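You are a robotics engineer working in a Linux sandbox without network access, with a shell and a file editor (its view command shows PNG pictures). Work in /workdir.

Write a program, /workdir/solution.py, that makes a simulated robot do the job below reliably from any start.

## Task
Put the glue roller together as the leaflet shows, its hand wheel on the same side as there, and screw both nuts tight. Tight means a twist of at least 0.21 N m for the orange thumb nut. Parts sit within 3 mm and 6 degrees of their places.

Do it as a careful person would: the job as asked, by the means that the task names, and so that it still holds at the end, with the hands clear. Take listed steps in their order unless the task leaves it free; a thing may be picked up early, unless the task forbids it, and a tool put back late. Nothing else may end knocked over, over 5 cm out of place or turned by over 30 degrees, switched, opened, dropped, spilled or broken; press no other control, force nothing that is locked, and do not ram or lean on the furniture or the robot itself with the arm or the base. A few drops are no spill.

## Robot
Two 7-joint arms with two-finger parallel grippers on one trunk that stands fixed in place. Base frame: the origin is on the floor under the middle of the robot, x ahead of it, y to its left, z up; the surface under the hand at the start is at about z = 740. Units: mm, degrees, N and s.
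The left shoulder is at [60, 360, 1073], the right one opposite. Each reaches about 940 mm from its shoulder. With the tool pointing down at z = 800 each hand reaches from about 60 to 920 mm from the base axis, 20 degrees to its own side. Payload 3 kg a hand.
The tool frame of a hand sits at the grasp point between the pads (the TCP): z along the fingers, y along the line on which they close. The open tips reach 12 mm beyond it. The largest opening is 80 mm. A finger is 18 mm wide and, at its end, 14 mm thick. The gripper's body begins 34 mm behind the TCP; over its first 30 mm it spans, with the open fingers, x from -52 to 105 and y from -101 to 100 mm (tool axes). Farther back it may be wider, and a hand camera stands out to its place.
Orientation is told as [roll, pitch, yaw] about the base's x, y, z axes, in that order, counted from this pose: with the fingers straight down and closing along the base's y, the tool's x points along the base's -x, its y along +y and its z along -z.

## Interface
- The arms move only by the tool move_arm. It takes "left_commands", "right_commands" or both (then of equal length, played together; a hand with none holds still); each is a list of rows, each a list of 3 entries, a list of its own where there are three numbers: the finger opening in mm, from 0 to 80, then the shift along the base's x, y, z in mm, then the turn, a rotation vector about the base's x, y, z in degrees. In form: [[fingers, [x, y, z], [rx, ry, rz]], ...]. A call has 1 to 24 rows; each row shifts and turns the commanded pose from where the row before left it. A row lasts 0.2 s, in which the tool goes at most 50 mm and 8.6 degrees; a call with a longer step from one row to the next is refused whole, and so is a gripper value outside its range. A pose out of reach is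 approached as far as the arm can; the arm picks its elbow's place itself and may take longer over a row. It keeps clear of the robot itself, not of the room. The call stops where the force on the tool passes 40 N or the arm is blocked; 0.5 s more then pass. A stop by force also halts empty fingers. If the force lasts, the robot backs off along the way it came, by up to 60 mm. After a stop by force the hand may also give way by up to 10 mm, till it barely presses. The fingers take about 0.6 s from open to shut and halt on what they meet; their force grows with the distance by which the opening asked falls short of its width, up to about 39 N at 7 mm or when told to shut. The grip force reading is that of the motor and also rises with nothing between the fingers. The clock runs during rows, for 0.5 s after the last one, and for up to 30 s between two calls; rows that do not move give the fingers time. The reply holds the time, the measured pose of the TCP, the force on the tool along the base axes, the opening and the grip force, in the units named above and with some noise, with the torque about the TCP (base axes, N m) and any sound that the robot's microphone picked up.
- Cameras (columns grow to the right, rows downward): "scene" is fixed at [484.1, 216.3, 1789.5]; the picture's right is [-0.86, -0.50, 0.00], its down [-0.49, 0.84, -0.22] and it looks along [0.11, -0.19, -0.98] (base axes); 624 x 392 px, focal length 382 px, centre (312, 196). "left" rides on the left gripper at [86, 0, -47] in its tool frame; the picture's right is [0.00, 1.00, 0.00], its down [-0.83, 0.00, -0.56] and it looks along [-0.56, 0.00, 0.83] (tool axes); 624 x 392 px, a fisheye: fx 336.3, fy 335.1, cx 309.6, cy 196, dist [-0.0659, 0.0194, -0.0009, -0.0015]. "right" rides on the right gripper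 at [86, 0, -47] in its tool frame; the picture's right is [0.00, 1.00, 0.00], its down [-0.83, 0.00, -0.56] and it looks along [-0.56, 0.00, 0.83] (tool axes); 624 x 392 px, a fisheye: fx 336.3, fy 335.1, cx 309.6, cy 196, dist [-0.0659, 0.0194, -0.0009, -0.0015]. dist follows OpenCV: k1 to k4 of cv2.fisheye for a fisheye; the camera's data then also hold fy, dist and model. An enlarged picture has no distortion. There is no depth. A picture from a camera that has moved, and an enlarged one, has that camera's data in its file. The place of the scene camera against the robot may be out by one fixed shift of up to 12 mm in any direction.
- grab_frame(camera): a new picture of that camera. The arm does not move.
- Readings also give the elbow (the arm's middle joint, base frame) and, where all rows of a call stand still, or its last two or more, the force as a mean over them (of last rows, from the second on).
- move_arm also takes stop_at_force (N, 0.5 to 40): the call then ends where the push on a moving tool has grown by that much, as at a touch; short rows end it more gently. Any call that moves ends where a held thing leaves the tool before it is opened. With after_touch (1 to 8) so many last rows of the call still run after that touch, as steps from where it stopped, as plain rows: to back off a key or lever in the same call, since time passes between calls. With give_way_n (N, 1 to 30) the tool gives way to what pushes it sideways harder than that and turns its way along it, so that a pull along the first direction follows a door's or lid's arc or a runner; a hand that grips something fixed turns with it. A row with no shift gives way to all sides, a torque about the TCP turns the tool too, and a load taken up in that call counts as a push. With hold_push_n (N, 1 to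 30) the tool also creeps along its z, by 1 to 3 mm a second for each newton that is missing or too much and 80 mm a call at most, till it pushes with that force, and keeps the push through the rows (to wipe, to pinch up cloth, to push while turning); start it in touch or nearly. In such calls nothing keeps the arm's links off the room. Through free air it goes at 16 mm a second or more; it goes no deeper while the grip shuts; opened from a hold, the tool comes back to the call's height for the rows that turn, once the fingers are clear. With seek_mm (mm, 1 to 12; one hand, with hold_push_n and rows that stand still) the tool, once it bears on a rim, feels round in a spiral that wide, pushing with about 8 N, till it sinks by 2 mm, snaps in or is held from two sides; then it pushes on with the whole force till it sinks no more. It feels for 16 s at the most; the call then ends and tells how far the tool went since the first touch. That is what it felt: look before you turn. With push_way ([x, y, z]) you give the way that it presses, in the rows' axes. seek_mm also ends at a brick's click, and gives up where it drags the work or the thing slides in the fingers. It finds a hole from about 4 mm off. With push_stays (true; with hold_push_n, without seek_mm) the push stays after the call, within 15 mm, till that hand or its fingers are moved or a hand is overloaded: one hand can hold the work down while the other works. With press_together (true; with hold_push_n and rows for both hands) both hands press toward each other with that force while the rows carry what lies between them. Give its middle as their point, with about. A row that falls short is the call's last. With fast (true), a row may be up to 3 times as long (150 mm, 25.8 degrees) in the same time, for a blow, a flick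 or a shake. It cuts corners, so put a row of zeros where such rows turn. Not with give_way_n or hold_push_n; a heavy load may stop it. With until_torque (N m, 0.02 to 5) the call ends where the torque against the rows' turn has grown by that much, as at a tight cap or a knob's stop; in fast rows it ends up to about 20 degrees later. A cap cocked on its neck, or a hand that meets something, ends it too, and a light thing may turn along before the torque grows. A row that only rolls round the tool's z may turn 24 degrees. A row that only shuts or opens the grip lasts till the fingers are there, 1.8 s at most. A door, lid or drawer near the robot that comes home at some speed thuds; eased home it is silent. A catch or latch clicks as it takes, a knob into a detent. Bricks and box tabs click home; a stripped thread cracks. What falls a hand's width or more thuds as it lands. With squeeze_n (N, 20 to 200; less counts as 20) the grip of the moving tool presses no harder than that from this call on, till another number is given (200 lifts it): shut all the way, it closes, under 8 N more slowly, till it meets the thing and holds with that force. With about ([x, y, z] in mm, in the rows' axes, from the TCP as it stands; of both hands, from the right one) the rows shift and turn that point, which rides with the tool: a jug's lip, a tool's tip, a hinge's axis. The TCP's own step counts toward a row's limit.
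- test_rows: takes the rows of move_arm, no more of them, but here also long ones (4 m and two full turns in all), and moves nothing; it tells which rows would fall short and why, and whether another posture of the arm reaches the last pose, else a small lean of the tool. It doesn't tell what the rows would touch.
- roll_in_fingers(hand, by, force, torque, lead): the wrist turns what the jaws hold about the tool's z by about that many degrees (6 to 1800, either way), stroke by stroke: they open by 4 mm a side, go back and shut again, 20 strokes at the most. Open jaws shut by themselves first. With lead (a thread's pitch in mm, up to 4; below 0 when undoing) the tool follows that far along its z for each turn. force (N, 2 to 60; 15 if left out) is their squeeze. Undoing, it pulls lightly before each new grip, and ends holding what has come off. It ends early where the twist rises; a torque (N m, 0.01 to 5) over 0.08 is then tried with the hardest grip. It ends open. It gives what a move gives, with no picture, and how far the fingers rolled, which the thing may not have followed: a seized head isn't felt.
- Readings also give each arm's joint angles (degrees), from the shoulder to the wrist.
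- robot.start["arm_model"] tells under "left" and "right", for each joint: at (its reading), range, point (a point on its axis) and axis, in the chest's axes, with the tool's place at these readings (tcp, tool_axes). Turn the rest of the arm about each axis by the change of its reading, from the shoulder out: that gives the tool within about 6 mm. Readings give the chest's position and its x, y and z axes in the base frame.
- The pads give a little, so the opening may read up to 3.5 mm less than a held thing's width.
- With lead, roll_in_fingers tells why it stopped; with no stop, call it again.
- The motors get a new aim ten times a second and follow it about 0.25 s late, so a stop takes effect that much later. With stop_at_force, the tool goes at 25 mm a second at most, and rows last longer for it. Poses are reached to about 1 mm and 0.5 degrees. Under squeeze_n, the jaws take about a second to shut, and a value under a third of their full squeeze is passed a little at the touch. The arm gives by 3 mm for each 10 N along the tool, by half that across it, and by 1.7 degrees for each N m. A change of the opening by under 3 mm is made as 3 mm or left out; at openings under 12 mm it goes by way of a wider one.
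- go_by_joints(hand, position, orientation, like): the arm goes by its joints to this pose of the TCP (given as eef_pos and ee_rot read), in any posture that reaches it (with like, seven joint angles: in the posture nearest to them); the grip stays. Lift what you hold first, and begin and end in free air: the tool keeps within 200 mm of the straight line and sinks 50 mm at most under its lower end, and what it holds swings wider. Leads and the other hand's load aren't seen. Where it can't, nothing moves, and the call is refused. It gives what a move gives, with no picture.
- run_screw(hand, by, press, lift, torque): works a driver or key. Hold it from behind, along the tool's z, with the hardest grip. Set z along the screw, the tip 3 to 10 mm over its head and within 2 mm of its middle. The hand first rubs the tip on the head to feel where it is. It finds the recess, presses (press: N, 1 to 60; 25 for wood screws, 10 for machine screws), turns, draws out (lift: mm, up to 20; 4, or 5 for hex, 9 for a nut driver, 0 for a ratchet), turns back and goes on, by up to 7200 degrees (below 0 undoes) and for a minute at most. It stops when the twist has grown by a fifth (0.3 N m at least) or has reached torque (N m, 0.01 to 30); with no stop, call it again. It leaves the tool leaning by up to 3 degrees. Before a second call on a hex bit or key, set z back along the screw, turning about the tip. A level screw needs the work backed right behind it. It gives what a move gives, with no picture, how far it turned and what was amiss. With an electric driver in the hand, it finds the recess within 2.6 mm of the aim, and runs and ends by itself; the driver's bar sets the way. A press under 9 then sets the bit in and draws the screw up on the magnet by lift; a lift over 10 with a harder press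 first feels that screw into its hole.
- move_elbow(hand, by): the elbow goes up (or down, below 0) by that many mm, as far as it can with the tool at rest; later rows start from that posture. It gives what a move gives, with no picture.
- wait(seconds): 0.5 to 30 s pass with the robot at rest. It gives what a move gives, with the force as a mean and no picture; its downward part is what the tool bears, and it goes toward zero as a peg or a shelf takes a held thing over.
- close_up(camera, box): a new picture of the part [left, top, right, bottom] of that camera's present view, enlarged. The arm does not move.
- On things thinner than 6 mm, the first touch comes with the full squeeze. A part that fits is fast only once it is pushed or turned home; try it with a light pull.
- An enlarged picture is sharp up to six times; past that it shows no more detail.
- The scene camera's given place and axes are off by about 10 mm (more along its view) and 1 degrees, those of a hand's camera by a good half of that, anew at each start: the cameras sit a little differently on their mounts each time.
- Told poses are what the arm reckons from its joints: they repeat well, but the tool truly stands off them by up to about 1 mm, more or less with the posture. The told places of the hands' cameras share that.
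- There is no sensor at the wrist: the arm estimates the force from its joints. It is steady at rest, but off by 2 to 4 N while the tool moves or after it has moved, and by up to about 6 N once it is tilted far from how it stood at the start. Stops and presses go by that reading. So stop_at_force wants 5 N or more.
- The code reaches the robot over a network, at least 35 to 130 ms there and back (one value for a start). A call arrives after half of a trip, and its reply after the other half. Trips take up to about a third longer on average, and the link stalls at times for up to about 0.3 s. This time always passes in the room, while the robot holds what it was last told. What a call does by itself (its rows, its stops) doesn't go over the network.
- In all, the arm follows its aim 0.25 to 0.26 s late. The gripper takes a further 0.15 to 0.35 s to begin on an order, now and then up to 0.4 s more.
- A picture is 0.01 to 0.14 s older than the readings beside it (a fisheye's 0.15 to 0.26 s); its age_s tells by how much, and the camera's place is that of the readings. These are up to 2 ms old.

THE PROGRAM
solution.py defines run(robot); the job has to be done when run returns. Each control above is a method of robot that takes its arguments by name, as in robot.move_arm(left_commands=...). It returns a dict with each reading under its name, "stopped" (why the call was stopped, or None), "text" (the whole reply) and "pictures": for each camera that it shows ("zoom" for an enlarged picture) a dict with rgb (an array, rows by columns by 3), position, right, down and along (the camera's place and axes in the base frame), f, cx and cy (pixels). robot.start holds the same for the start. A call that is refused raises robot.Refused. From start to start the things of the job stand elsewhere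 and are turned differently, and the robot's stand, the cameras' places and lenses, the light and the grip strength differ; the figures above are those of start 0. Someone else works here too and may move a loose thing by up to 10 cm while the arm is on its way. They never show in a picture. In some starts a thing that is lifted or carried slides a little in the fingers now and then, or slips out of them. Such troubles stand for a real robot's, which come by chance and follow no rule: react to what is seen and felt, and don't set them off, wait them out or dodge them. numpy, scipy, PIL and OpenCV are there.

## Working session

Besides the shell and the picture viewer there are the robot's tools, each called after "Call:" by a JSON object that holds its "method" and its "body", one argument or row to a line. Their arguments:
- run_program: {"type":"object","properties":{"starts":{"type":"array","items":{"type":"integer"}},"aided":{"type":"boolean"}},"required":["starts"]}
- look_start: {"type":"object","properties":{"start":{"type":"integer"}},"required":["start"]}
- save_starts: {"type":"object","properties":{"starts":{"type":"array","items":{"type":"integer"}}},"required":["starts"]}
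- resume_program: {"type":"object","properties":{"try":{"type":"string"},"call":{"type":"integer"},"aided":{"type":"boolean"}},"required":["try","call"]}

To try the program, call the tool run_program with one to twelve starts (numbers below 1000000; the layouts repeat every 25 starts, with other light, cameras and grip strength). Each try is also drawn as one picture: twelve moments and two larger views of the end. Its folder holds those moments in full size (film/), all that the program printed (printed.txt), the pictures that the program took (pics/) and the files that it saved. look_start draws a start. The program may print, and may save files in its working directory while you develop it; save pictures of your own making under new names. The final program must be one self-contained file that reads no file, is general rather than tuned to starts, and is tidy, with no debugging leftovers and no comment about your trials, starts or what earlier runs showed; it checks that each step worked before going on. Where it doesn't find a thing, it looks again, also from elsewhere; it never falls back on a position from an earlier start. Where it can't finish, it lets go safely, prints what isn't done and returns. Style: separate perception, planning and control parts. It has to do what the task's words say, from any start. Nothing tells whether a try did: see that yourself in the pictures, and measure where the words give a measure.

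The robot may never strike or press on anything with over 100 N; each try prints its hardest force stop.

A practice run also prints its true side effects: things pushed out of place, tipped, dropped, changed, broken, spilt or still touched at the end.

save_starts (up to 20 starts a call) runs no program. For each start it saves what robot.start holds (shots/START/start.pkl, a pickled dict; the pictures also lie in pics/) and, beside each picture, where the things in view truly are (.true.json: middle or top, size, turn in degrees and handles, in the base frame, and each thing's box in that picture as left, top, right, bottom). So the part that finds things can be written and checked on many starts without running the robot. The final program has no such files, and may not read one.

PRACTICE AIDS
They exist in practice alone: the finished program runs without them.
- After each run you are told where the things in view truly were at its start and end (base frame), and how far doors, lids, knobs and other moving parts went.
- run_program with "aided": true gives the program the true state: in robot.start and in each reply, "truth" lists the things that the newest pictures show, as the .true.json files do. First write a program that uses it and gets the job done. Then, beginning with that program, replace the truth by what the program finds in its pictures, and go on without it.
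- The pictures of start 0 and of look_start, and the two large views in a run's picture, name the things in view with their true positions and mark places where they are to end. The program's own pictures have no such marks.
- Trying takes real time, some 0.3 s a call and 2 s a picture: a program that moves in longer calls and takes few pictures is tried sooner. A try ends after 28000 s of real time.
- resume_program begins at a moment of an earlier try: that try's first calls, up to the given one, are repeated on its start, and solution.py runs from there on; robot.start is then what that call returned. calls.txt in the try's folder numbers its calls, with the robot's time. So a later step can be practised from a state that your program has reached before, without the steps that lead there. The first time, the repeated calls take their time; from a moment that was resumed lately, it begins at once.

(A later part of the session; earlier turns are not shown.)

Call:
{"method": "run_program", "body": {
  "starts": [322,324,301,305,306,310,313,323,316]
}}

```text
start 322: the program ran to its end; ended at 1460 s after 728 calls; force stops 0; side effects: none; picture: runs/046_start322/film.png
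truly, at the start (base frame, mm): glue roller frame middle [791.0, -89.0, 804.0], turned -82.0 degrees; glue trough middle [625.0, 308.0, 763.0], turned 83.0 degrees; steel glue roller middle [835.0, 233.0, 770.0], turned -153.0 degrees; rubber pressure roller middle [701.0, 221.0, 772.0], turned -100.0 degrees; bronze bottom bearing middle [634.0, -503.0, 749.0], turned 70.0 degrees; tall nylon bearing middle [827.0, -254.0, 769.0], turned -75.0 degrees; blue cap bearing middle [864.0, -406.0, 749.0], turned 47.0 degrees; bridge bar middle [735.0, -398.0, 752.0], turned -78.0 degrees; bronze bottom bearing middle [736.0, -343.0, 757.0], turned -114.0 degrees; tall nylon bearing middle [799.0, -434.0, 769.0], turned -6.0 degrees; blue cap bearing middle [677.0, -371.0, 757.0], turned -9.0 degrees; bridge bar middle [561.0, -465.0, 749.0], turned -94.0 degrees; feed table middle [651.0, -258.0, 760.0], turned 96.0 degrees; orange thumb nut middle [546.0, -354.0, 748.0], turned 149.0 degrees; orange thumb nut middle [592.0, -421.0, 756.0], turned -36.0 degrees; bearing board middle [708.0, -340.0, 744.0], turned -90.0 degrees
truly, at the end (base frame, mm): glue roller frame middle [675.0, -60.0, 804.0], turned -68.0 degrees; glue trough middle [692.0, -54.0, 765.0], turned 112.0 degrees; steel glue roller middle [697.0, -66.0, 792.0], turned -68.0 degrees; rubber pressure roller middle [692.0, -53.0, 835.0], turned -68.0 degrees; bronze bottom bearing middle [719.0, -120.0, 783.0], turned -68.0 degrees; tall nylon bearing middle [719.0, -121.0, 813.0], turned -68.0 degrees; blue cap bearing middle [719.0, -121.0, 844.0], turned 112.0 degrees; bridge bar middle [665.0, 13.0, 857.0], turned 112.0 degrees; bronze bottom bearing middle [665.0, 13.0, 783.0], turned 112.0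 degrees; tall nylon bearing middle [665.0, 13.0, 813.0], turned -68.0 degrees; blue cap bearing middle [665.0, 13.0, 844.0], turned -68.0 degrees; bridge bar middle [719.0, -120.0, 857.0], turned -68.0 degrees; feed table middle [638.0, -76.0, 817.0], turned -68.0 degrees; orange thumb nut middle [738.0, -113.0, 869.0], turned -99.0 degrees; orange thumb nut middle [684.0, 21.0, 869.0], turned -38.0 degrees; base unit drawer middle [200.0, 691.0, 739.0], slid to 0.0 (shut 0.0, open 445.0)
truly, parts that move: base unit drawer slides from 0 (shut) to 445 (open) mm: 0 at the start, 0 to 0 on the way, 0 at the end

start 324: the program ran to its end; ended at 1749 s after 914 calls; force stops 0; side effects: none; picture: runs/046_start324/film.png
truly, at the start (base frame, mm): glue roller frame middle [738.0, 30.0, 804.0], turned -90.0 degrees; glue trough middle [579.0, 331.0, 763.0], turned -148.0 degrees; steel glue roller middle [792.0, 297.0, 778.0], turned -94.0 degrees; rubber pressure roller middle [705.0, 315.0, 772.0], turned -94.0 degrees; bronze bottom bearing middle [793.0, -397.0, 749.0], turned -90.0 degrees; tall nylon bearing middle [838.0, -19.0, 761.0], turned -169.0 degrees; blue cap bearing middle [866.0, -253.0, 749.0], turned 42.0 degrees; bridge bar middle [801.0, -264.0, 752.0], turned -151.0 degrees; bronze bottom bearing middle [539.0, -258.0, 749.0], turned -120.0 degrees; tall nylon bearing middle [846.0, -324.0, 766.0], turned -89.0 degrees; blue cap bearing middle [739.0, -291.0, 757.0], turned -139.0 degrees; bridge bar middle [690.0, -358.0, 752.0], turned 97.0 degrees; feed table middle [590.0, -140.0, 760.0], turned 43.0 degrees; orange thumb nut middle [651.0, -244.0, 756.0], turned 117.0 degrees; orange thumb nut middle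 [617.0, -313.0, 756.0], turned -129.0 degrees; bearing board middle [708.0, -240.0, 744.0], turned -90.0 degrees
truly, at the end (base frame, mm): glue roller frame middle [674.0, 22.0, 804.0], turned -57.0 degrees; glue trough middle [689.0, 32.0, 765.0], turned -57.0 degrees; steel glue roller middle [696.0, 22.0, 792.0], turned -57.0 degrees; rubber pressure roller middle [689.0, 32.0, 835.0], turned -57.0 degrees; bronze bottom bearing middle [729.0, -28.0, 783.0], turned -57.0 degrees; tall nylon bearing middle [729.0, -28.0, 813.0], turned -57.0 degrees; blue cap bearing middle [729.0, -28.0, 844.0], turned -57.0 degrees; bridge bar middle [729.0, -29.0, 857.0], turned 123.0 degrees; bronze bottom bearing middle [650.0, 93.0, 783.0], turned -57.0 degrees; tall nylon bearing middle [650.0, 93.0, 813.0], turned 123.0 degrees; blue cap bearing middle [650.0, 92.0, 844.0], turned 123.0 degrees; bridge bar middle [650.0, 93.0, 857.0], turned 123.0 degrees; feed table middle [641.0, 1.0, 817.0], turned -57.0 degrees; orange thumb nut middle [667.0, 104.0, 869.0], turned 56.0 degrees; orange thumb nut middle [746.0, -17.0, 869.0], turned 86.0 degrees

start 301: the program ran to its end; ended at 1459 s after 773 calls; force stops 0; side effects: none; picture: runs/046_start301/film.png
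truly, at the start (base frame, mm): glue roller frame middle [770.0, -49.0, 804.0], turned -178.0 degrees; glue trough middle [569.0, 241.0, 763.0], turned 126.0 degrees; steel glue roller middle [785.0, 236.0, 778.0], turned -91.0 degrees; rubber pressure roller middle [698.0, 249.0, 772.0], turned -91.0 degrees; bronze bottom bearing middle [746.0, -209.0, 757.0], turned 6.0 degrees; tall nylon bearing middle [801.0, -151.0, 766.0], turned -35.0 degrees; blue cap bearing middle [846.0, -310.0, 754.0], turned -106.0 degrees; bridge bar middle [839.0, -375.0, 752.0], turned 110.0 degrees; bronze bottom bearing middle [829.0, -246.0, 757.0], turned 42.0 degrees; tall nylon bearing middle [787.0, -325.0, 769.0], turned 67.0 degrees; blue cap bearing middle [628.0, -378.0, 757.0], turned -136.0 degrees; bridge bar middle [746.0, -389.0, 752.0], turned -59.0 degrees; feed table middle [578.0, -239.0, 760.0], turned 30.0 degrees; orange thumb nut middle [568.0, -371.0, 749.0], turned -54.0 degrees; orange thumb nut middle [576.0, -424.0, 749.0], turned 96.0 degrees; bearing board middle [708.0, -290.0, 744.0], turned -90.0 degrees
truly, at the end (base frame, mm): glue roller frame middle [683.0, -23.0, 804.0], turned 149.0 degrees; glue trough middle [674.0, -38.0, 765.0], turned 149.0 degrees; steel glue roller middle [663.0, -32.0, 792.0], turned 149.0 degrees; rubber pressure roller middle [674.0, -38.0, 835.0], turned -31.0 degrees; bronze bottom bearing middle [736.0, -75.0, 783.0], turned -31.0 degrees; tall nylon bearing middle [612.0, -1.0, 813.0], turned -31.0 degrees; blue cap bearing middle [612.0, -1.0, 844.0], turned 149.0 degrees; bridge bar middle [613.0, -1.0, 857.0], turned 150.0 degrees; bronze bottom bearing middle [613.0, -2.0, 783.0], turned -31.0 degrees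; tall nylon bearing middle [737.0, -75.0, 813.0], turned 149.0 degrees; blue cap bearing middle [736.0, -75.0, 844.0], turned 150.0 degrees; bridge bar middle [737.0, -75.0, 857.0], turned -30.0 degrees; feed table middle [704.0, 12.0, 817.0], turned 149.0 degrees; orange thumb nut middle [602.0, -19.0, 869.0], turned 178.0 degrees; orange thumb nut middle [726.0, -93.0, 869.0], turned 23.0 degrees

start 305: the program ran to its end; ended at 1471 s after 726 calls; force stops 0; side effects: none; picture: runs/046_start305/film.png
truly, at the start (base frame, mm): glue roller frame middle [740.0, -17.0, 804.0], turned -114.0 degrees; glue trough middle [552.0, 198.0, 761.0], turned -107.0 degrees; steel glue roller middle [862.0, 283.0, 769.0], turned 6.0 degrees; rubber pressure roller middle [702.0, 264.0, 772.0], turned -89.0 degrees; bronze bottom bearing middle [737.0, -218.0, 757.0], turned -162.0 degrees; tall nylon bearing middle [845.0, -179.0, 753.0], turned 2.0 degrees; blue cap bearing middle [781.0, -323.0, 757.0], turned -90.0 degrees; bridge bar middle [698.0, -322.0, 752.0], turned -90.0 degrees; bronze bottom bearing middle [750.0, -385.0, 757.0], turned 10.0 degrees; tall nylon bearing middle [781.0, -261.0, 769.0], turned -90.0 degrees; blue cap bearing middle [681.0, -366.0, 757.0], turned 165.0 degrees; bridge bar middle [850.0, -310.0, 744.0], turned 0.0 degrees; feed table middle [618.0, -263.0, 760.0], turned 2.0 degrees; orange thumb nut middle [622.0, -341.0, 756.0], turned 89.0 degrees; orange thumb nut middle [575.0, -422.0, 753.0], turned 150.0 degrees; bearing board middle [693.0, -291.0, 744.0], turned -90.0 degrees
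truly, at the end (base frame, mm): glue roller frame middle [663.0, -28.0, 804.0], turned -82.0 degrees; glue trough middle [681.0, -25.0, 765.0], turned -82.0 degrees; steel glue roller middle [683.0, -37.0, 792.0], turned -81.0 degrees; rubber pressure roller middle [681.0, -25.0, 835.0], turned -81.0 degrees; bronze bottom bearing middle [692.0, -97.0, 783.0], turned 99.0 degrees; tall nylon bearing middle [692.0, -97.0, 813.0], turned -81.0 degrees; blue cap bearing middle [692.0, -97.0, 844.0], turned -81.0 degrees; bridge bar middle [670.0, 46.0, 857.0], turned 98.0 degrees; bronze bottom bearing middle [670.0, 46.0, 783.0], turned 98.0 degrees; tall nylon bearing middle [670.0, 46.0, 813.0], turned -81.0 degrees; blue cap bearing middle [671.0, 46.0, 844.0], turned -82.0 degrees; bridge bar middle [692.0, -96.0, 857.0], turned 99.0 degrees; feed table middle [624.0, -33.0, 817.0], turned -82.0 degrees; orange thumb nut middle [691.0, 49.0, 869.0], turned 84.0 degrees; orange thumb nut middle [712.0, -94.0, 869.0], turned -156.0 degrees

start 306: the program ran to its end; ended at 1738 s after 900 calls; force stops 0; side effects: none; picture: runs/046_start306/film.png
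truly, at the start (base frame, mm): glue roller frame middle [742.0, 83.0, 804.0], turned -63.0 degrees; glue trough middle [542.0, 348.0, 760.0], turned 97.0 degrees; steel glue roller middle [785.0, 350.0, 778.0], turned -90.0 degrees; rubber pressure roller middle [697.0, 364.0, 772.0], turned -90.0 degrees; bronze bottom bearing middle [737.0, -349.0, 749.0], turned -178.0 degrees; tall nylon bearing middle [846.0, -86.0, 766.0], turned 127.0 degrees; blue cap bearing middle [558.0, -283.0, 749.0], turned -80.0 degrees; bridge bar middle [713.0, -221.0, 752.0], turned -90.0 degrees; bronze bottom bearing middle [564.0, -222.0, 752.0], turned -170.0 degrees; tall nylon bearing middle [783.0, -190.0, 769.0], turned 56.0 degrees; blue cap bearing middle [858.0, -264.0, 749.0], turned 83.0 degrees; bridge bar middle [687.0, -266.0, 752.0], turned -121.0 degrees; feed table middle [567.0, -89.0, 759.0], turned 62.0 degrees; orange thumb nut middle [804.0, -285.0, 756.0], turned 145.0 degrees; orange thumb nut middle [735.0, -180.0, 756.0], turned 84.0 degrees; roller board middle [695.0, 354.0, 761.0], turned -90.0 degrees
truly, at the end (base frame, mm): glue roller frame middle [673.0, 63.0, 804.0], turned -60.0 degrees; glue trough middle [689.0, 72.0, 765.0], turned 120.0 degrees; steel glue roller middle [695.0, 62.0, 792.0], turned -60.0 degrees; rubber pressure roller middle [689.0, 72.0, 835.0], turned -60.0 degrees; bronze bottom bearing middle [653.0, 134.0, 783.0], turned 120.0 degrees; tall nylon bearing middle [726.0, 10.0, 813.0], turned 120.0 degrees; blue cap bearing middle [652.0, 135.0, 844.0], turned 120.0 degrees; bridge bar middle [652.0, 134.0, 857.0], turned -60.0 degrees; bronze bottom bearing middle [726.0, 11.0, 783.0], turned -60.0 degrees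; tall nylon bearing middle [653.0, 135.0, 813.0], turned 120.0 degrees; blue cap bearing middle [726.0, 10.0, 844.0], turned 120.0 degrees; bridge bar middle [725.0, 11.0, 857.0], turned -60.0 degrees; feed table middle [639.0, 43.0, 817.0], turned -60.0 degrees; orange thumb nut middle [670.0, 145.0, 869.0], turned 126.0 degrees; orange thumb nut middle [743.0, 21.0, 869.0], turned 3.0 degrees; roller board middle [695.0, 354.0, 761.0], turned -90.0 degrees

start 310: the program ran to its end; ended at 1600 s after 844 calls; force stops 0; side effects: none; picture: runs/046_start310/film.png
truly, at the start (base frame, mm): glue roller frame middle [746.0, -38.0, 804.0], turned -93.0 degrees; glue trough middle [621.0, 350.0, 763.0], turned -135.0 degrees; steel glue roller middle [805.0, 252.0, 778.0], turned -94.0 degrees; rubber pressure roller middle [718.0, 270.0, 772.0], turned -94.0 degrees; bronze bottom bearing middle [684.0, -249.0, 757.0], turned 119.0 degrees; tall nylon bearing middle [857.0, -61.0, 761.0], turned 43.0 degrees; blue cap bearing middle [857.0, -248.0, 750.0], turned 4.0 degrees; bridge bar middle [729.0, -322.0, 752.0], turned -123.0 degrees; bronze bottom bearing middle [566.0, -344.0, 753.0], turned -167.0 degrees; tall nylon bearing middle [778.0, -247.0, 769.0], turned -143.0 degrees; blue cap bearing middle [878.0, -353.0, 749.0], turned 76.0 degrees; bridge bar middle [713.0, -383.0, 752.0], turned -90.0 degrees; feed table middle [620.0, -228.0, 760.0], turned -90.0 degrees; orange thumb nut middle [620.0, -330.0, 756.0], turned -90.0 degrees; orange thumb nut middle [597.0, -423.0, 752.0], turned -16.0 degrees; roller board middle [715.0, 260.0, 761.0], turned -94.0 degrees
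truly, at the end (base frame, mm): glue roller frame middle [676.0, -7.0, 804.0], turned -62.0 degrees; glue trough middle [692.0, 2.0, 765.0], turned -62.0 degrees; steel glue roller middle [698.0, -10.0, 792.0], turned -61.0 degrees; rubber pressure roller middle [692.0, 1.0, 835.0], turned -62.0 degrees; bronze bottom bearing middle [657.0, 65.0, 783.0], turned -61.0 degrees; tall nylon bearing middle [726.0, -62.0, 813.0], turned 119.0 degrees; blue cap bearing middle [726.0, -62.0, 844.0], turned -62.0 degrees; bridge bar middle [658.0, 65.0, 857.0], turned 118.0 degrees; bronze bottom bearing middle [726.0, -62.0, 783.0], turned -61.0 degrees; tall nylon bearing middle [658.0, 66.0, 813.0], turned -62.0 degrees; blue cap bearing middle [658.0, 66.0, 844.0], turned 118.0 degrees; bridge bar middle [725.0, -61.0, 857.0], turned -62.0 degrees; feed table middle [641.0, -25.0, 817.0], turned -62.0 degrees; orange thumb nut middle [675.0, 75.0, 869.0], turned 10.0 degrees; orange thumb nut middle [744.0, -52.0, 869.0], turned -172.0 degrees

start 313: the program ran to its end; ended at 1571 s after 807 calls; force stops 0; side effects: none; picture: runs/046_start313/film.png
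truly, at the start (base frame, mm): glue roller frame middle [738.0, -20.0, 804.0], turned -90.0 degrees; glue trough middle [609.0, 360.0, 763.0], turned 167.0 degrees; steel glue roller middle [908.0, 224.0, 763.0], turned 38.0 degrees; rubber pressure roller middle [695.0, 293.0, 772.0], turned -108.0 degrees; bronze bottom bearing middle [713.0, -197.0, 757.0], turned -90.0 degrees; tall nylon bearing middle [850.0, -119.0, 761.0], turned -58.0 degrees; blue cap bearing middle [851.0, -349.0, 752.0], turned -159.0 degrees; bridge bar middle [693.0, -300.0, 752.0], turned -38.0 degrees; bronze bottom bearing middle [852.0, -263.0, 754.0], turned -68.0 degrees; tall nylon bearing middle [774.0, -297.0, 769.0], turned -157.0 degrees; blue cap bearing middle [563.0, -362.0, 752.0], turned 58.0 degrees; bridge bar middle [792.0, -382.0, 752.0], turned -168.0 degrees; feed table middle [609.0, -194.0, 760.0], turned -34.0 degrees; orange thumb nut middle [733.0, -402.0, 756.0], turned -146.0 degrees; orange thumb nut middle [620.0, -390.0, 756.0], turned -90.0 degrees; roller board middle [691.0, 284.0, 761.0], turned -108.0 degrees
truly, at the end (base frame, mm): glue roller frame middle [675.0, -2.0, 804.0], turned -58.0 degrees; glue trough middle [691.0, 8.0, 765.0], turned 123.0 degrees; steel glue roller middle [697.0, -3.0, 792.0], turned -57.0 degrees; rubber pressure roller middle [690.0, 8.0, 835.0], turned 122.0 degrees; bronze bottom bearing middle [651.0, 69.0, 783.0], turned -57.0 degrees; tall nylon bearing middle [729.0, -53.0, 813.0], turned -58.0 degrees; blue cap bearing middle [729.0, -53.0, 844.0], turned 122.0 degrees; bridge bar middle [729.0, -53.0, 857.0], turned -58.0 degrees; bronze bottom bearing middle [729.0, -52.0, 783.0], turned -57.0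 degrees; tall nylon bearing middle [651.0, 69.0, 813.0], turned 123.0 degrees; blue cap bearing middle [651.0, 69.0, 844.0], turned -57.0 degrees; bridge bar middle [651.0, 69.0, 857.0], turned -58.0 degrees; feed table middle [641.0, -23.0, 817.0], turned -57.0 degrees; orange thumb nut middle [669.0, 80.0, 869.0], turned -164.0 degrees; orange thumb nut middle [746.0, -42.0, 869.0], turned -105.0 degrees

start 323: the program ran to its end; ended at 1616 s after 793 calls; force stops 0; side effects: none; picture: runs/046_start323/film.png
truly, at the start (base frame, mm): glue roller frame middle [774.0, -15.0, 804.0], turned -78.0 degrees; glue trough middle [611.0, 223.0, 763.0], turned 115.0 degrees; steel glue roller middle [860.0, 277.0, 769.0], turned -21.0 degrees; rubber pressure roller middle [706.0, 259.0, 772.0], turned -88.0 degrees; bronze bottom bearing middle [756.0, -422.0, 755.0], turned 45.0 degrees; tall nylon bearing middle [810.0, -133.0, 755.0], turned -71.0 degrees; blue cap bearing middle [869.0, -313.0, 749.0], turned 91.0 degrees; bridge bar middle [756.0, -259.0, 752.0], turned 6.0 degrees; bronze bottom bearing middle [713.0, -318.0, 757.0], turned 5.0 degrees; tall nylon bearing middle [887.0, -366.0, 761.0], turned -92.0 degrees; blue cap bearing middle [833.0, -249.0, 757.0], turned 159.0 degrees; bridge bar middle [681.0, -374.0, 752.0], turned -77.0 degrees; feed table middle [628.0, -197.0, 760.0], turned 101.0 degrees; orange thumb nut middle [587.0, -328.0, 756.0], turned 167.0 degrees; orange thumb nut middle [556.0, -414.0, 748.0], turned -65.0 degrees; roller board middle [704.0, 249.0, 761.0], turned -88.0 degrees
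truly, at the end (base frame, mm): glue roller frame middle [674.0, -17.0, 804.0], turned -57.0 degrees; glue trough middle [690.0, -7.0, 765.0], turned 123.0 degrees; steel glue roller middle [697.0, -18.0, 792.0], turned -57.0 degrees; rubber pressure roller middle [690.0, -8.0, 835.0], turned -57.0 degrees; bronze bottom bearing middle [728.0, -67.0, 783.0], turned 123.0 degrees; tall nylon bearing middle [728.0, -68.0, 813.0], turned 123.0 degrees; blue cap bearing middle [728.0, -68.0, 844.0], turned 123.0 degrees; bridge bar middle [650.0, 53.0, 857.0], turned -58.0 degrees; bronze bottom bearing middle [650.0, 53.0, 783.0], turned -57.0 degrees; tall nylon bearing middle [650.0, 54.0, 813.0], turned -58.0 degrees; blue cap bearing middle [650.0, 54.0, 844.0], turned 123.0 degrees; bridge bar middle [728.0, -68.0, 857.0], turned -58.0 degrees; feed table middle [641.0, -38.0, 817.0], turned -57.0 degrees; orange thumb nut middle [668.0, 65.0, 869.0], turned -115.0 degrees; orange thumb nut middle [745.0, -57.0, 869.0], turned 3.0 degrees

start 316: the program ran to its end; ended at 1836 s after 958 calls; force stops 0; side effects: none; picture: runs/046_start316/film.png
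truly, at the start (base frame, mm): glue roller frame middle [774.0, -20.0, 804.0], turned -110.0 degrees; glue trough middle [567.0, 293.0, 762.0], turned 118.0 degrees; steel glue roller middle [798.0, 247.0, 778.0], turned -90.0 degrees; rubber pressure roller middle [710.0, 260.0, 772.0], turned -90.0 degrees; bronze bottom bearing middle [700.0, -228.0, 757.0], turned -87.0 degrees; tall nylon bearing middle [835.0, -187.0, 769.0], turned -129.0 degrees; blue cap bearing middle [796.0, -321.0, 757.0], turned -90.0 degrees; bridge bar middle [543.0, -312.0, 744.0], turned 60.0 degrees; bronze bottom bearing middle [854.0, -318.0, 753.0], turned 144.0 degrees; tall nylon bearing middle [829.0, -255.0, 769.0], turned -24.0 degrees; blue cap bearing middle [624.0, -342.0, 757.0], turned -147.0 degrees; bridge bar middle [713.0, -383.0, 752.0], turned -90.0 degrees; feed table middle [570.0, -194.0, 759.0], turned -41.0 degrees; orange thumb nut middle [643.0, -413.0, 756.0], turned 118.0 degrees; orange thumb nut middle [862.0, -374.0, 748.0], turned 52.0 degrees; bearing board middle [708.0, -290.0, 744.0], turned -90.0 degrees
truly, at the end (base frame, mm): glue roller frame middle [658.0, -27.0, 804.0], turned -87.0 degrees; glue trough middle [677.0, -26.0, 765.0], turned 94.0 degrees; steel glue roller middle [678.0, -38.0, 792.0], turned -87.0 degrees; rubber pressure roller middle [677.0, -25.0, 835.0], turned -87.0 degrees; bronze bottom bearing middle [672.0, 46.0, 783.0], turned -86.0 degrees; tall nylon bearing middle [681.0, -98.0, 813.0], turned 93.0 degrees; blue cap bearing middle [681.0, -98.0, 844.0], turned 93.0 degrees; bridge bar middle [681.0, -98.0, 857.0], turned 93.0 degrees; bronze bottom bearing middle [681.0, -98.0, 783.0], turned 93.0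 degrees; tall nylon bearing middle [672.0, 47.0, 813.0], turned -87.0 degrees; blue cap bearing middle [673.0, 47.0, 844.0], turned 93.0 degrees; bridge bar middle [673.0, 46.0, 857.0], turned 93.0 degrees; feed table middle [619.0, -29.0, 817.0], turned -87.0 degrees; orange thumb nut middle [693.0, 48.0, 869.0], turned -145.0 degrees; orange thumb nut middle [701.0, -96.0, 869.0], turned 96.0 degrees
```

```bash
cd /workdir && python3 summ.py 046 | cut -c1-1500
```

```text
046_start301 calls 773 real 1180 step13 rss 298 | drag ; drag ; 371:down(nylon bearing) ; T0.51 ; 651:down(thumb nut) ; 653:STOPPED move_arm stopped in row 24 (right hand): the held thing left the tool; the commanded pose is now the m ; 653:!the thumb nut is no longer held as it was. ; 710:lineup5(thumb nut) ; T0.27 ; left 0 | low 
046_start305 calls 726 real 1189 step13 rss 296 | drag ; 370:down(nylon bearing) ; T0.55 ; T0.51 ; left 0 | low glue trough p70:0.54 frame p70:0.52,p84:0.50,p138:0.51,p152:0.54
046_start306 calls 900 real 1357 step13 rss 332 | drag ; drag ; drag ; drag ; 417:down(bronze bearing) ; 552:down(nylon bearing) ; T0.74 ; T0.71 ; left 0 | low frame p161:0.54,p172:0.51,p181:0.53
046_start310 calls 844 real 1237 step13 rss 302 | drag ; 242:lineup5(bronze bearing) ; 264:down(bronze bearing) ; 271:stuck bronze bearing 7.6/15.0 ; 361:STOPPED move_arm stopped in row 5 (right hand): the held thing left the tool; the commanded pose is now the me ; 361:!the right arm was stopped on its way: stopped in row 5 (right hand): the held thing left the tool; the commanded pose is now the measured one. ; 427:down(nylon bearing) ; 551:down(blue cap) ; T0.54 ; 732:!the thumb nut is not in the fingers as it should be. ; 733:down(thumb nut) ; T0.63 ; left 0 | low thumb nut p156:0.33,p156:0.34 frame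 p167:0.52
046_start313 calls 807 real 1253 step13 rss 294 | drag ; drag ; 309:down(steel roller) ; 483:down(blue cap) ; 548:down(blue cap) ; T0.44 ; T0.49 ; left 0 | low bronze bearing p82:0.54 steel roller p85:0.26 frame p149:0.51
046_start316 calls 958 real 1475 step13 rss 292 | drag ; drag ; drag ; 323:down(bronze bearing) ; 472:lineup5(nylon bearing) ; 475:stuck nylon bearing 48.7/59.2 ; 487:stuck nylon bearing 48.0/58.9 ; 499:stuck nylon bearing 47.9/58.7 ; 511:stuck nylon bearing 47.6/58.9 ; 511:!the nylon bearing sticks on its way in. ; 514:down(nylon bearing) ; 522:stuck nylon bearing 3.3/15.0 ; 559:!no free way leads there. ; 559:down(nylon bearing) ; T0.61 ; 852:down(thumb nut) ; T0.63 ; left 0 | low glue trough p84:0.52 nylon bearing p113:0.54
046_start322 calls 728 real 1166 step13 rss 290 | drag ; drag ; 466:down(blue cap) ; T0.64 ; T0.79 ; left 0 | low frame p132:0.52
046_start323 calls 793 real 1268 step13 rss 316 | drag ; drag ; 362:!the fingers met something on their way to the nylon bearing. ; 402:down(nylon bearing) ; 617:!the thumb nut is not in the fingers as it should be. ; 618:down(thumb nut) ; T0.64 ; T0.55 ; left 0 | low frame p71:0.53 thumb nut p141:0.31,p141:0.41
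046_start324 calls 914 real 1317 step13 rss 293 | drag ; drag ; 290:lineup6(bronze bearing) ; 376:!the nylon bearing can't go in as it is held. ; 377:down(nylon bearing) ; 385:stuck nylon bearing 2.0/15.0 ; 425:STOPPED move_arm stopped in row 4 (right hand): the held thing left the tool; the commanded pose is now the me ; 425:!the nylon bearing did not come up. ; 494:down(nylon bearing) ; 545:lineup5(nylon bearing) ; 626:down(blue cap) ; 691:STOPPED move_arm stopped in row 12 (right hand): the held thing left the tool; the commanded pose is now the m ; 691:!the right arm was stopped on its way: stopped in row 12 (right hand): the held thing left the tool; the commanded pose is now the measured one. ; T0.43 ; T0.40 ; left 0 | low blue cap p148:0.54 frame p177:0.52 feed table p187:0.51
```

```bash
cd /workdir && awk -F'[][ ]+' '$2>=445 && $2<=600' runs/046_start316/log.txt | cut -c1-230 | head -90
```

```text
[447 753s r516] take -> gap 18.7 F[ 0.3 -1.7  0. ] M[ 0.2 -0.1  0.2] tcp[ -0.4  -3.7 -19.8]
[451 757s r520]   best nylon bearing p[113] 0.54 seen 1.00 tint 1.00 [ 834.5 -187.2  809.9] [179.8  -0.   51. ] n1 moved [-0.4 -0.1 -0.6] [-0.2  0.1  0.1]
[451 757s r521]   best nylon bearing p[113] 0.65 seen 1.00 tint 1.00 [ 836.7 -188.9  806.3] [-162.8   -0.1   51. ] n46 moved [0.  2.8 3.6] [17.3  0.   0. ]
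[451 757s r521] pick_up -> gap 18.7 F[ 1.  -0.5 -2.1] M[ 0.2 -0.1 -0.2] tcp[ -0.1 -12.9 -19.9] [112.  111.8 -27.1] x[0.6 0.8 0. ]
[456 769s r535]   best nylon bearing p[114] 0.73 seen 0.95 tint 1.00 [682.6 -98.  915.7] [180.   -0.4 -86.9] n1 moved [-0.  -0.4  0. ] [0.1 0.3 0.1]
[456 769s r535]   best frame p[114] 0.73 seen 0.37 tint 0.75 [677.5 -26.  739.8] [  0.1  -0.2 -86.9] n1 moved [ 0.4  0.4 -0.2] [ 0.1 -0.2 -0.2]
[456 769s r535] misfit -> [ -1.    0.6 -38.2] [ 0.2 -0.2 -0. ]
[460 773s r540]   best nylon bearing p[115] 0.75 seen 0.93 tint 1.00 [681.7 -96.9 877.8] [-179.6    0.1  -86.4] n1 moved [-0.1 -0.7 -0. ] [0.  0.3 0.1]
[460 773s r540]   best frame p[115] 0.70 seen 0.29 tint 0.62 [677.5 -25.8 740.1] [  0.1  -0.1 -86.9] n1 moved [-0.2  0.   0.1] [ 0.1 -0.1  0.1]
[460 773s r540] misfit -> [ 0.3 -0.3 -0.1] [-0.3  0.3 -0.5]
[464 776s r543]   best nylon bearing p[116] 0.73 seen 0.93 tint 1.00 [682.5 -97.3 877.9] [180.   -0.4 -86.9] n1 moved [-0.1 -1.6  0. ] [0.  0.3 0.1]
[464 776s r543]   best frame p[116] 0.70 seen 0.29 tint 0.38 [677.5 -25.9 739.8] [  0.1  -0.1 -86.8] n1 moved [ 0.1 -0.1 -0.2] [ 0.1 -0.1  0. ]
[464 776s r543] misfit -> [-1.3 -0.1 -0.4] [ 0.3 -0.1  0.1]
[468 780s r547]   best nylon bearing p[117] 0.72 seen 0.95 tint 1.00 [682.3 -97.9 916.1] [-179.8    0.1  -86.9] n1 moved [ 0.1  0.1 -0. ] [-0.   0.4  0.1]
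[468 780s r547]   best frame p[117] 0.72 seen 0.37 tint 0.75 [677.4 -26.1 739.7] [  0.1  -0.2 -86.9] n1 moved [ 0.2 -0.  -0.3] [ 0.1 -0.2 -0.1]
[468 780s r547] misfit -> [ -1.4   0.3 -38.7] [-0.3  0.   0. ]
[472 784s r552]   best nylon bearing p[118] 0.71 seen 0.94 tint 1.00 [681.4 -97.3 877.8] [-179.9   -0.3  -86.9] n1 moved [ 0.1 -0.5 -0. ] [-0.   0.2  0.1]
[472 784s r552]   best frame p[118] 0.70 seen 0.29 tint 0.62 [677.4 -25.8 739.9] [  0.1  -0.1 -86.9] n1 moved [-0.3 -0.1 -0.1] [ 0.1 -0.1  0. ]
[472 784s r552] misfit -> [ 0.3 -0.1 -0.2] [0.2 0.1 0. ]
[472 784s r552] line_up -> nylon bearing lean 27 fall 5.0 open 29 cost 3.3 depth 59.2
[474 788s r556] STOPPED move_arm stopped in row 5 (right hand): touch
[475 790s r557] STOPPED move_arm stopped in row 4 (right hand): touch
[475 790s r557] lower -> 59.2 left 48.7 F[ 4.  -1.8  1.2]
[480 794s r562]   best nylon bearing p[119] 0.72 seen 0.96 tint 1.00 [680.6 -97.6 916.4] [-179.9   -0.3  -86.9] n1 moved [0.2 0.9 0. ] [0.1 0.3 0.1]
[480 794s r562]   best frame p[119] 0.72 seen 0.36 tint 0.75 [677.7 -25.9 739.7] [  0.1  -0.2 -86.9] n1 moved [ 0.2  0.3 -0.3] [ 0.1 -0.2 -0. ]
[480 794s r562] misfit -> [ -0.2   0.  -39. ] [ 0.1 -0.1  0. ]
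[484 798s r567]   best nylon bearing p[120] 0.72 seen 0.93 tint 1.00 [680.8 -97.3 877.3] [-180.     0.2  -86.9] n1 moved [0.1 0.2 0. ] [0.  0.3 0.1]
[484 798s r567]   best frame p[120] 0.71 seen 0.29 tint 0.50 [677.5 -25.7 739.8] [  0.1  -0.1 -86.9] n1 moved [-0.3 -0.2 -0.2] [ 0.1 -0.1  0. ]
[484 798s r567] misfit -> [ 0.2 -0.1  0.1] [-0.3 -0.1  0.1]
[484 798s r567] line_up -> nylon bearing lean 27 fall 5.0 open 29 cost 3.2 depth 58.9
[486 802s r571] STOPPED move_arm stopped in row 5 (right hand): touch
[487 804s r572] STOPPED move_arm stopped in row 4 (right hand): touch
[487 804s r572] lower -> 58.9 left 48.0 F[ 4.5 -1.5  0. ]
[492 808s r577]   best nylon bearing p[121] 0.67 seen 0.96 tint 1.00 [682.  -97.6 916.6] [179.8  -0.1 -87. ] n1 moved [0.1 0.5 0.1] [0.1 0.2 0.1]
[492 808s r577]   best frame p[121] 0.72 seen 0.36 tint 0.75 [677.5 -26.1 739.7] [  0.1  -0.2 -86.9] n1 moved [ 0.4 -0.  -0.3] [ 0.1 -0.2 -0. ]
[492 808s r577] misfit -> [ -1.4   0.  -39.2] [-0.  -0.4  0.1]
[496 813s r582]   best nylon bearing p[122] 0.64 seen 0.94 tint 0.97 [680.2 -97.4 877.1] [-179.8   -0.1  -87. ] n1 moved [0.1 0.7 0.1] [0.  0.2 0.1]
[496 813s r582]   best frame p[122] 0.69 seen 0.29 tint 0.62 [677.4 -25.9 739.8] [  0.1  -0.1 -86.8] n1 moved [-0.2 -0.  -0.2] [ 0.1 -0.1  0.1]
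[496 813s r582] misfit -> [ 0.3 -0.2  0.3] [0.  0.1 0.1]
[496 813s r582] line_up -> nylon bearing lean 27 fall 5.0 open 29 cost 3.3 depth 58.7
[498 817s r586] STOPPED move_arm stopped in row 5 (right hand): touch
[499 818s r588] STOPPED move_arm stopped in row 4 (right hand): touch
[499 818s r588] lower -> 58.7 left 47.9 F[ 6.7 -1.3  0.4]
[504 823s r593]   best nylon bearing p[123] 0.68 seen 0.95 tint 1.00 [681.  -98.7 917. ] [179.9  -0.1 -86.5] n1 moved [0.1 0.9 0.1] [0.1 0.3 0.1]
[504 823s r593]   best frame p[123] 0.73 seen 0.36 tint 0.62 [677.6 -26.1 739.6] [  0.1  -0.2 -86.9] n1 moved [ 0.2  0.2 -0.4] [ 0.1 -0.2 -0. ]
[504 823s r593] misfit -> [ -0.7   1.  -39.8] [-0.1 -0.3 -0.4]
[508 827s r598]   best nylon bearing p[124] 0.60 seen 0.98 tint 0.97 [680.2 -97.1 877.3] [179.9  -0.  -87. ] n1 moved [0.1 0.7 0.1] [0.  0.2 0. ]
[508 827s r598]   best frame p[124] 0.71 seen 0.28 tint 0.50 [677.2 -25.8 739.9] [  0.1  -0.1 -86.9] n1 moved [-0.3 -0.3 -0.1] [ 0.1 -0.1  0. ]
[508 827s r598] misfit -> [ 0.  -0.3  0.1] [-0.  -0.2  0.1]
[508 827s r598] line_up -> nylon bearing lean 27 fall 5.0 open 29 cost 3.2 depth 58.9
[510 831s r603] STOPPED move_arm stopped in row 5 (right hand): touch
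[511 832s r605] STOPPED move_arm stopped in row 4 (right hand): touch
[511 832s r605] lower -> 58.9 left 47.6 F[ 5.6 -0.2  0.4]
[514 836s r609] put_down nylon bearing
[521 856s r633] STOPPED move_arm stopped in row 4 (right hand): touch
[522 858s r635] STOPPED move_arm stopped in row 4 (right hand): touch
[522 858s r635] lower -> 15.0 left 3.3 F[ 5.5 -1.8  2.4]
[524 861s r637] put_down -> [ 696.9 -297.4  823.8]
[529 873s r644]   search frame p[125] 0.70 seen 0.78 tint 0.88 [677.2 -25.8 739.9] [  0.   -0.  -86.8] 
[533 881s r648]   search frame p[126] 0.67 seen 0.58 tint 0.93 [677.  -25.6 740. ] [ -0.   -0.2 -86.6] 
[536 885s r651]   search frame p[127] 0.70 seen 0.72 tint 0.80 [677.  -25.4 739.9] [ -0.   -0.  -86.8] 
[536 885s r651]   fit frame p[125, 126, 127] 0.69 seen 0.69 tint 0.87 [677.1 -25.6 740. ] [  0.   -0.  -86.8] moved [0. 0. 0.] [ 0. -0. -0.]
[536 885s r651] calibrated [-1.7  1.3  4.7] [-0.3  0.5  0.4] sd [0.4 0.2 0.2] [0.  0.1 0.1] cast [1.1 3.9]
[539 890s r654] patches grey 695,-276 a868 | white 695,-277 a1145
[539 890s r654] patches 
[546 899s r660]   search nylon bearing p[129, 130] 0.75 seen 1.00 tint 0.98 [ 697.8 -283.1  766.6] [-90.    0.1   2.6] 
[546 899s r660] take nylon bearing [ 697.8 -283.1  766. ] right w19 tcp[  0.  -11.6 -20. ] lean 60 open 37 cost 0.7+5.7
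[551 910s r664]   best nylon bearing p[131] 0.99 seen 1.00 tint 1.00 [ 697.3 -283.2  766.6] [-91.3   2.1   2.5] n1 moved [-0.5 -0.6 -0. ] [-1.3  0.   2.1]
[555 915s r667] take -> gap 18.7 F[ 4.7 -1.9  1.4] M[0.2 0.4 0.2] tcp[ -0.4 -11.5 -20. ]
[559 919s r671]   best nylon bearing p[132] 0.88 seen 1.00 tint 1.00 [ 697.1 -282.1  806. ] [-90.    0.1   2.2] n1 moved [-0.1 -0.   0.5] [0.  0.4 0.1]
[559 919s r671] pick_up -> gap 18.7 F[ 4.3 -1.8  0.6] M[ 0.1  0.3 -0. ] tcp[ -0.1 -11.5 -20.6] [110.2 109.8 -29.5] x[ 1.  0. -0.]
[559 919s r671] put_down nylon bearing
[565 933s r682] STOPPED move_arm stopped in row 5 (right hand): touch
[566 934s r683] lower -> 15.0 left -0.6 F[ 5.3 -2.1  6.2]
[568 937s r685] put_down -> [ 695.5 -297.9  815.2]
[573 949s r691]   search frame p[133] 0.70 seen 0.77 tint 0.88 [677.1 -26.  740.3] [  0.   -0.  -86.8] 
[577 957s r695]   search frame p[134] 0.67 seen 0.58 tint 0.93 [677.  -25.5 740.1] [ -0.   -0.1 -86.6] 
[580 961s r698]   search frame p[135] 0.71 seen 0.72 tint 0.80 [677.1 -25.5 740. ] [  0.    0.  -86.8] 
[580 961s r698]   fit frame p[133, 134, 135] 0.69 seen 0.69 tint 0.87 [677.  -25.6 740. ] [  0.   -0.  -86.8] moved [0. 0. 0.] [ 0. -0. -0.]
[580 961s r698] calibrated [-1.6  1.3  4.7] [-0.3  0.5  0.4] sd [0.4 0.2 0.2] [0.  0.1 0.1] cast [1.1 3.9]
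[583 965s r701] patches grey 679,-279 a775 | white 687,-279 a1486
[583 965s r701] patches 
[589 974s r707]   search nylon bearing p[137, 138] 0.74 seen 1.00 tint 0.77 [ 696.5 -277.7  765.7] [90.   0.1 -0.1] 
[589 974s r707] take nylon bearing [ 696.5 -277.7  766. ] right w19 tcp[  0.  -11.6 -20. ] lean 60 open 37 cost 1.7+4.6
[594 986s r712]   best nylon bearing p[139] 0.96 seen 1.00 tint 1.00 [ 696.1 -277.4  766.9] [-90.6   2.3  -0. ] n1 moved [-0.4 -0.9  0.3] [-0.6 -0.1  2.3]
[598 991s r716] take -> gap 18.7 F[ 5.2 -2.1  3.2] M[0.  0.5 0.3] tcp[ -0.1 -10.4 -20.5]
```

```bash
cd /workdir && grep -n "screw\|tighten\|centre_on" runs/046_start301/log.txt | cut -c1-200; awk '$1>=716 && $1<=750' runs/046_start301/moves.txt | sed 's/| at.*M / M /' | cut -c1-150
```

```text
308:[612 958s r713] screw -> 450 0.3 fingers rolled: 450.0 strokes: 4 F[0.  1.1 0.2]
311:[615 960s r715] centre_on_nut -> 5.0
312:[616 1020s r785] screw -> 1800 0.3 fingers rolled: 900.0 strokes: 6 F[-1.   0.8  0.4]
315:[619 1023s r787] centre_on_nut -> 2.8
317:[620 1092s r860] screw -> 1253 0.3 fingers rolled: 814.0 strokes: 7 F[-0.4  0.8  0.4]
320:[623 1094s r862] centre_on_nut -> 0.6
321:[636 1107s r875] tighten -> 0.51
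364:[713 1248s r984] screw -> 450 0.3 fingers rolled: 450.0 strokes: 4 F[ 0.5 -0.2  0.2]
367:[716 1250s r985] centre_on_nut -> 4.9
368:[717 1310s r1055] screw -> 1800 0.3 fingers rolled: 910.0 strokes: 6 F[-0.4  0.7 -1.2]
371:[720 1313s r1057] centre_on_nut -> 2.4
373:[721 1380s r1127] screw -> 1101 0.3 fingers rolled: 814.0 strokes: 7 F[-0.3  1.  -0.8]
376:[724 1382s r1130] centre_on_nut -> 1.2
377:[736 1395s r1142] tighten -> 0.27
716 r 1 [-0.2  0.6 -0.3] [-0.7 -0.2  0. ] open 42 {}  M [ 0.   0.  -0.1] -0.06 gap 42.5 q [ 49  30 -18 106  13  45 114] 
720 r 1 [-0.2  0.7 -0.1] [-0.2 -0.3  0. ] open 42 {}  M [-0.   0.  -0.1] -0.1 gap 42.5 q [ 60  33 -30 106  22  46 119] 
724 r 1 [ 0.4 -0.1 -0.5] [ 0.6 -0.  -0. ] open 42 {}  M [ 0. -0. -0.] -0.04 gap 42.5 q [ 33  30  -1 107   1  44   2] 
725 r 7 [0. 0. 0.] [ 0.  0. 50.] open 42 {}  M [-0.  -0.1 -0.1] -0.05 gap 42.5 q [ 24  30   8 107  -6  44 -44] 
726 r 1 [0 0 0] [0 0 0] open 0 {}  M [ 0.1  0.2 -0.2] -0.17 gap 27.8 q [ 24  30   8 107  -6  44 -43] 
727 r 1 [0. 0. 0.] [-0. -0. -5.] open 0 {}  M [ 0.2 -0.2  0.1] 0.08 gap 27.4 q [ 25  30   8 107  -5  44 -39] 
728 r 1 [0. 0. 0.] [-0. -0. -5.] open 0 {}  M [ 0.2 -0.1  0.2] 0.2 gap 27.4 q [ 26  30   7 106  -5  44 -35] 
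729 r 1 [0. 0. 0.] [-0. -0. -5.] open 0 {}  M [ 0.3 -0.1  0.3] 0.3 gap 27.4 q [ 27  30   6 107  -4  44 -30] 
730 r 1 [0. 0. 0.] [-0. -0. -5.] open 0 {}  M [0.2 0.  0.2] 0.21 gap 28.1 q [ 28  30   5 106  -4  44 -25] 
731 r 1 [0 0 0] [0 0 0] open 42 {}  M [ 0.1  0.1 -0.1] -0.09 gap 42.2 q [ 28  30   5 107  -4  44 -25] 
732 r 1 [0. 0. 0.] [0. 0. 5.] open 42 {}  M [ 0.2  0.1 -0.2] -0.17 gap 42.2 q [ 27  30   6 107  -4  44 -30] 
733 r 1 [0. 0. 0.] [0. 0. 5.] open 42 {}  M [ 0.2 -0.1 -0.1] -0.07 gap 42.2 q [ 26  30   7 107  -5  44 -34] 
734 r 1 [0. 0. 0.] [0. 0. 5.] open 42 {}  M [ 0.1 -0.  -0. ] -0.04 gap 42.2 q [ 25  30   8 107  -6  44 -39] 
735 r 1 [0. 0. 0.] [0. 0. 5.] open 42 {}  M [ 0.2 -0.  -0. ] -0.01 gap 42.2 q [ 24  30   9 107  -6  44 -43] 
736 r 7 [0. 0. 0.] [ -0.  -0. -50.] open 42 {}  M [ 0.2  0.1 -0. ] -0.04 gap 42.2 q [ 32  30   0 106   0  44   3] 
737 r 1 [0 0 0] [0 0 0] open 42 {}  M [ 0.2  0.1 -0.1] -0.1 gap 42.2 q [ 32  30   0 107   0  44   3] 
738 r 9 [ 0.  0. 40.] [ 0. -0. -0.] open 42 {'stop_at_force': 12.0}  M [ 0.  -0.2 -0.2] -0.16 gap 42.2 q [ 32  26   0 106   0  48   3] 
739 l 1 [0 0 0] [0 0 0] open 30 {}  M [-0.4 -0.4  0.1] 0.11 gap 30.3 q [ -3 -22 -18 144  -8  57 -16] 
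740 r 23 [-152.5 -501.4  131.1] [  0.1   0.  -29.4] open 42 {}  M [-0.1 -0.1 -0.1] -0.14 gap 42.2 q [  4 -23 -25 143 -11  58 -14] 
742 l 24 [  72.  -557.1  -99.7] [  2.3  -5.3 -43.4] open 30 {}  M [-0.3  0.   0.3] 0.26 gap 30.3 q [ 28  17  14 116 -12  44   6] 
743 l 9 [  28.2 -218.   -39. ] [  2.   -2.1 -16.9] open 30 {}  M [-0.5 -0.2  0.1] 0.11 gap 30.3 q [ 44  53  14  62 -20  62   1] 
744 l 21 [   0.     0.  -102.7] [0. 0. 0.] open 30 {'stop_at_force': 12.0}  M [-0.1 -0.2  0.2] 0.2 gap 30.3 q [ 45  62  13  62 -22  54   2] 
747 l 4 [  0.5   1.3 -15.1] [-0.3 -0.4 -0.3] open 30 {'stop_at_force': 12.0}  M [-0.2 -0.3  0.2] 0.19 gap 30.3 q [ 45  64  12  62 -22  52   3] 
748 l 5 [  2.3   1.2 -20.9] [ 0. -0.  0.] open 30 {'stop_at_force': 12.0}  M [-0.3 -0.2  0.3] 0.26 gap 30.3 q [ 45  66  12  60 -22  51   3] 
749 l 3 [ 0.4  0.3 -3.9] [ 0. -0. -0.] open 30 {'stop_at_force': 7.0}  M [-0.3 -0.2  0.2] 0.25 gap 30.3 q [ 45  67  12  59 -22  51   3] 
750 l 1 [0 0 0] [0 0 0] open 0 {}  M [-0.4 -0.1  0.1] 0.11 gap 11.5 q [ 45  67  12  60 -22  51   2] 
```

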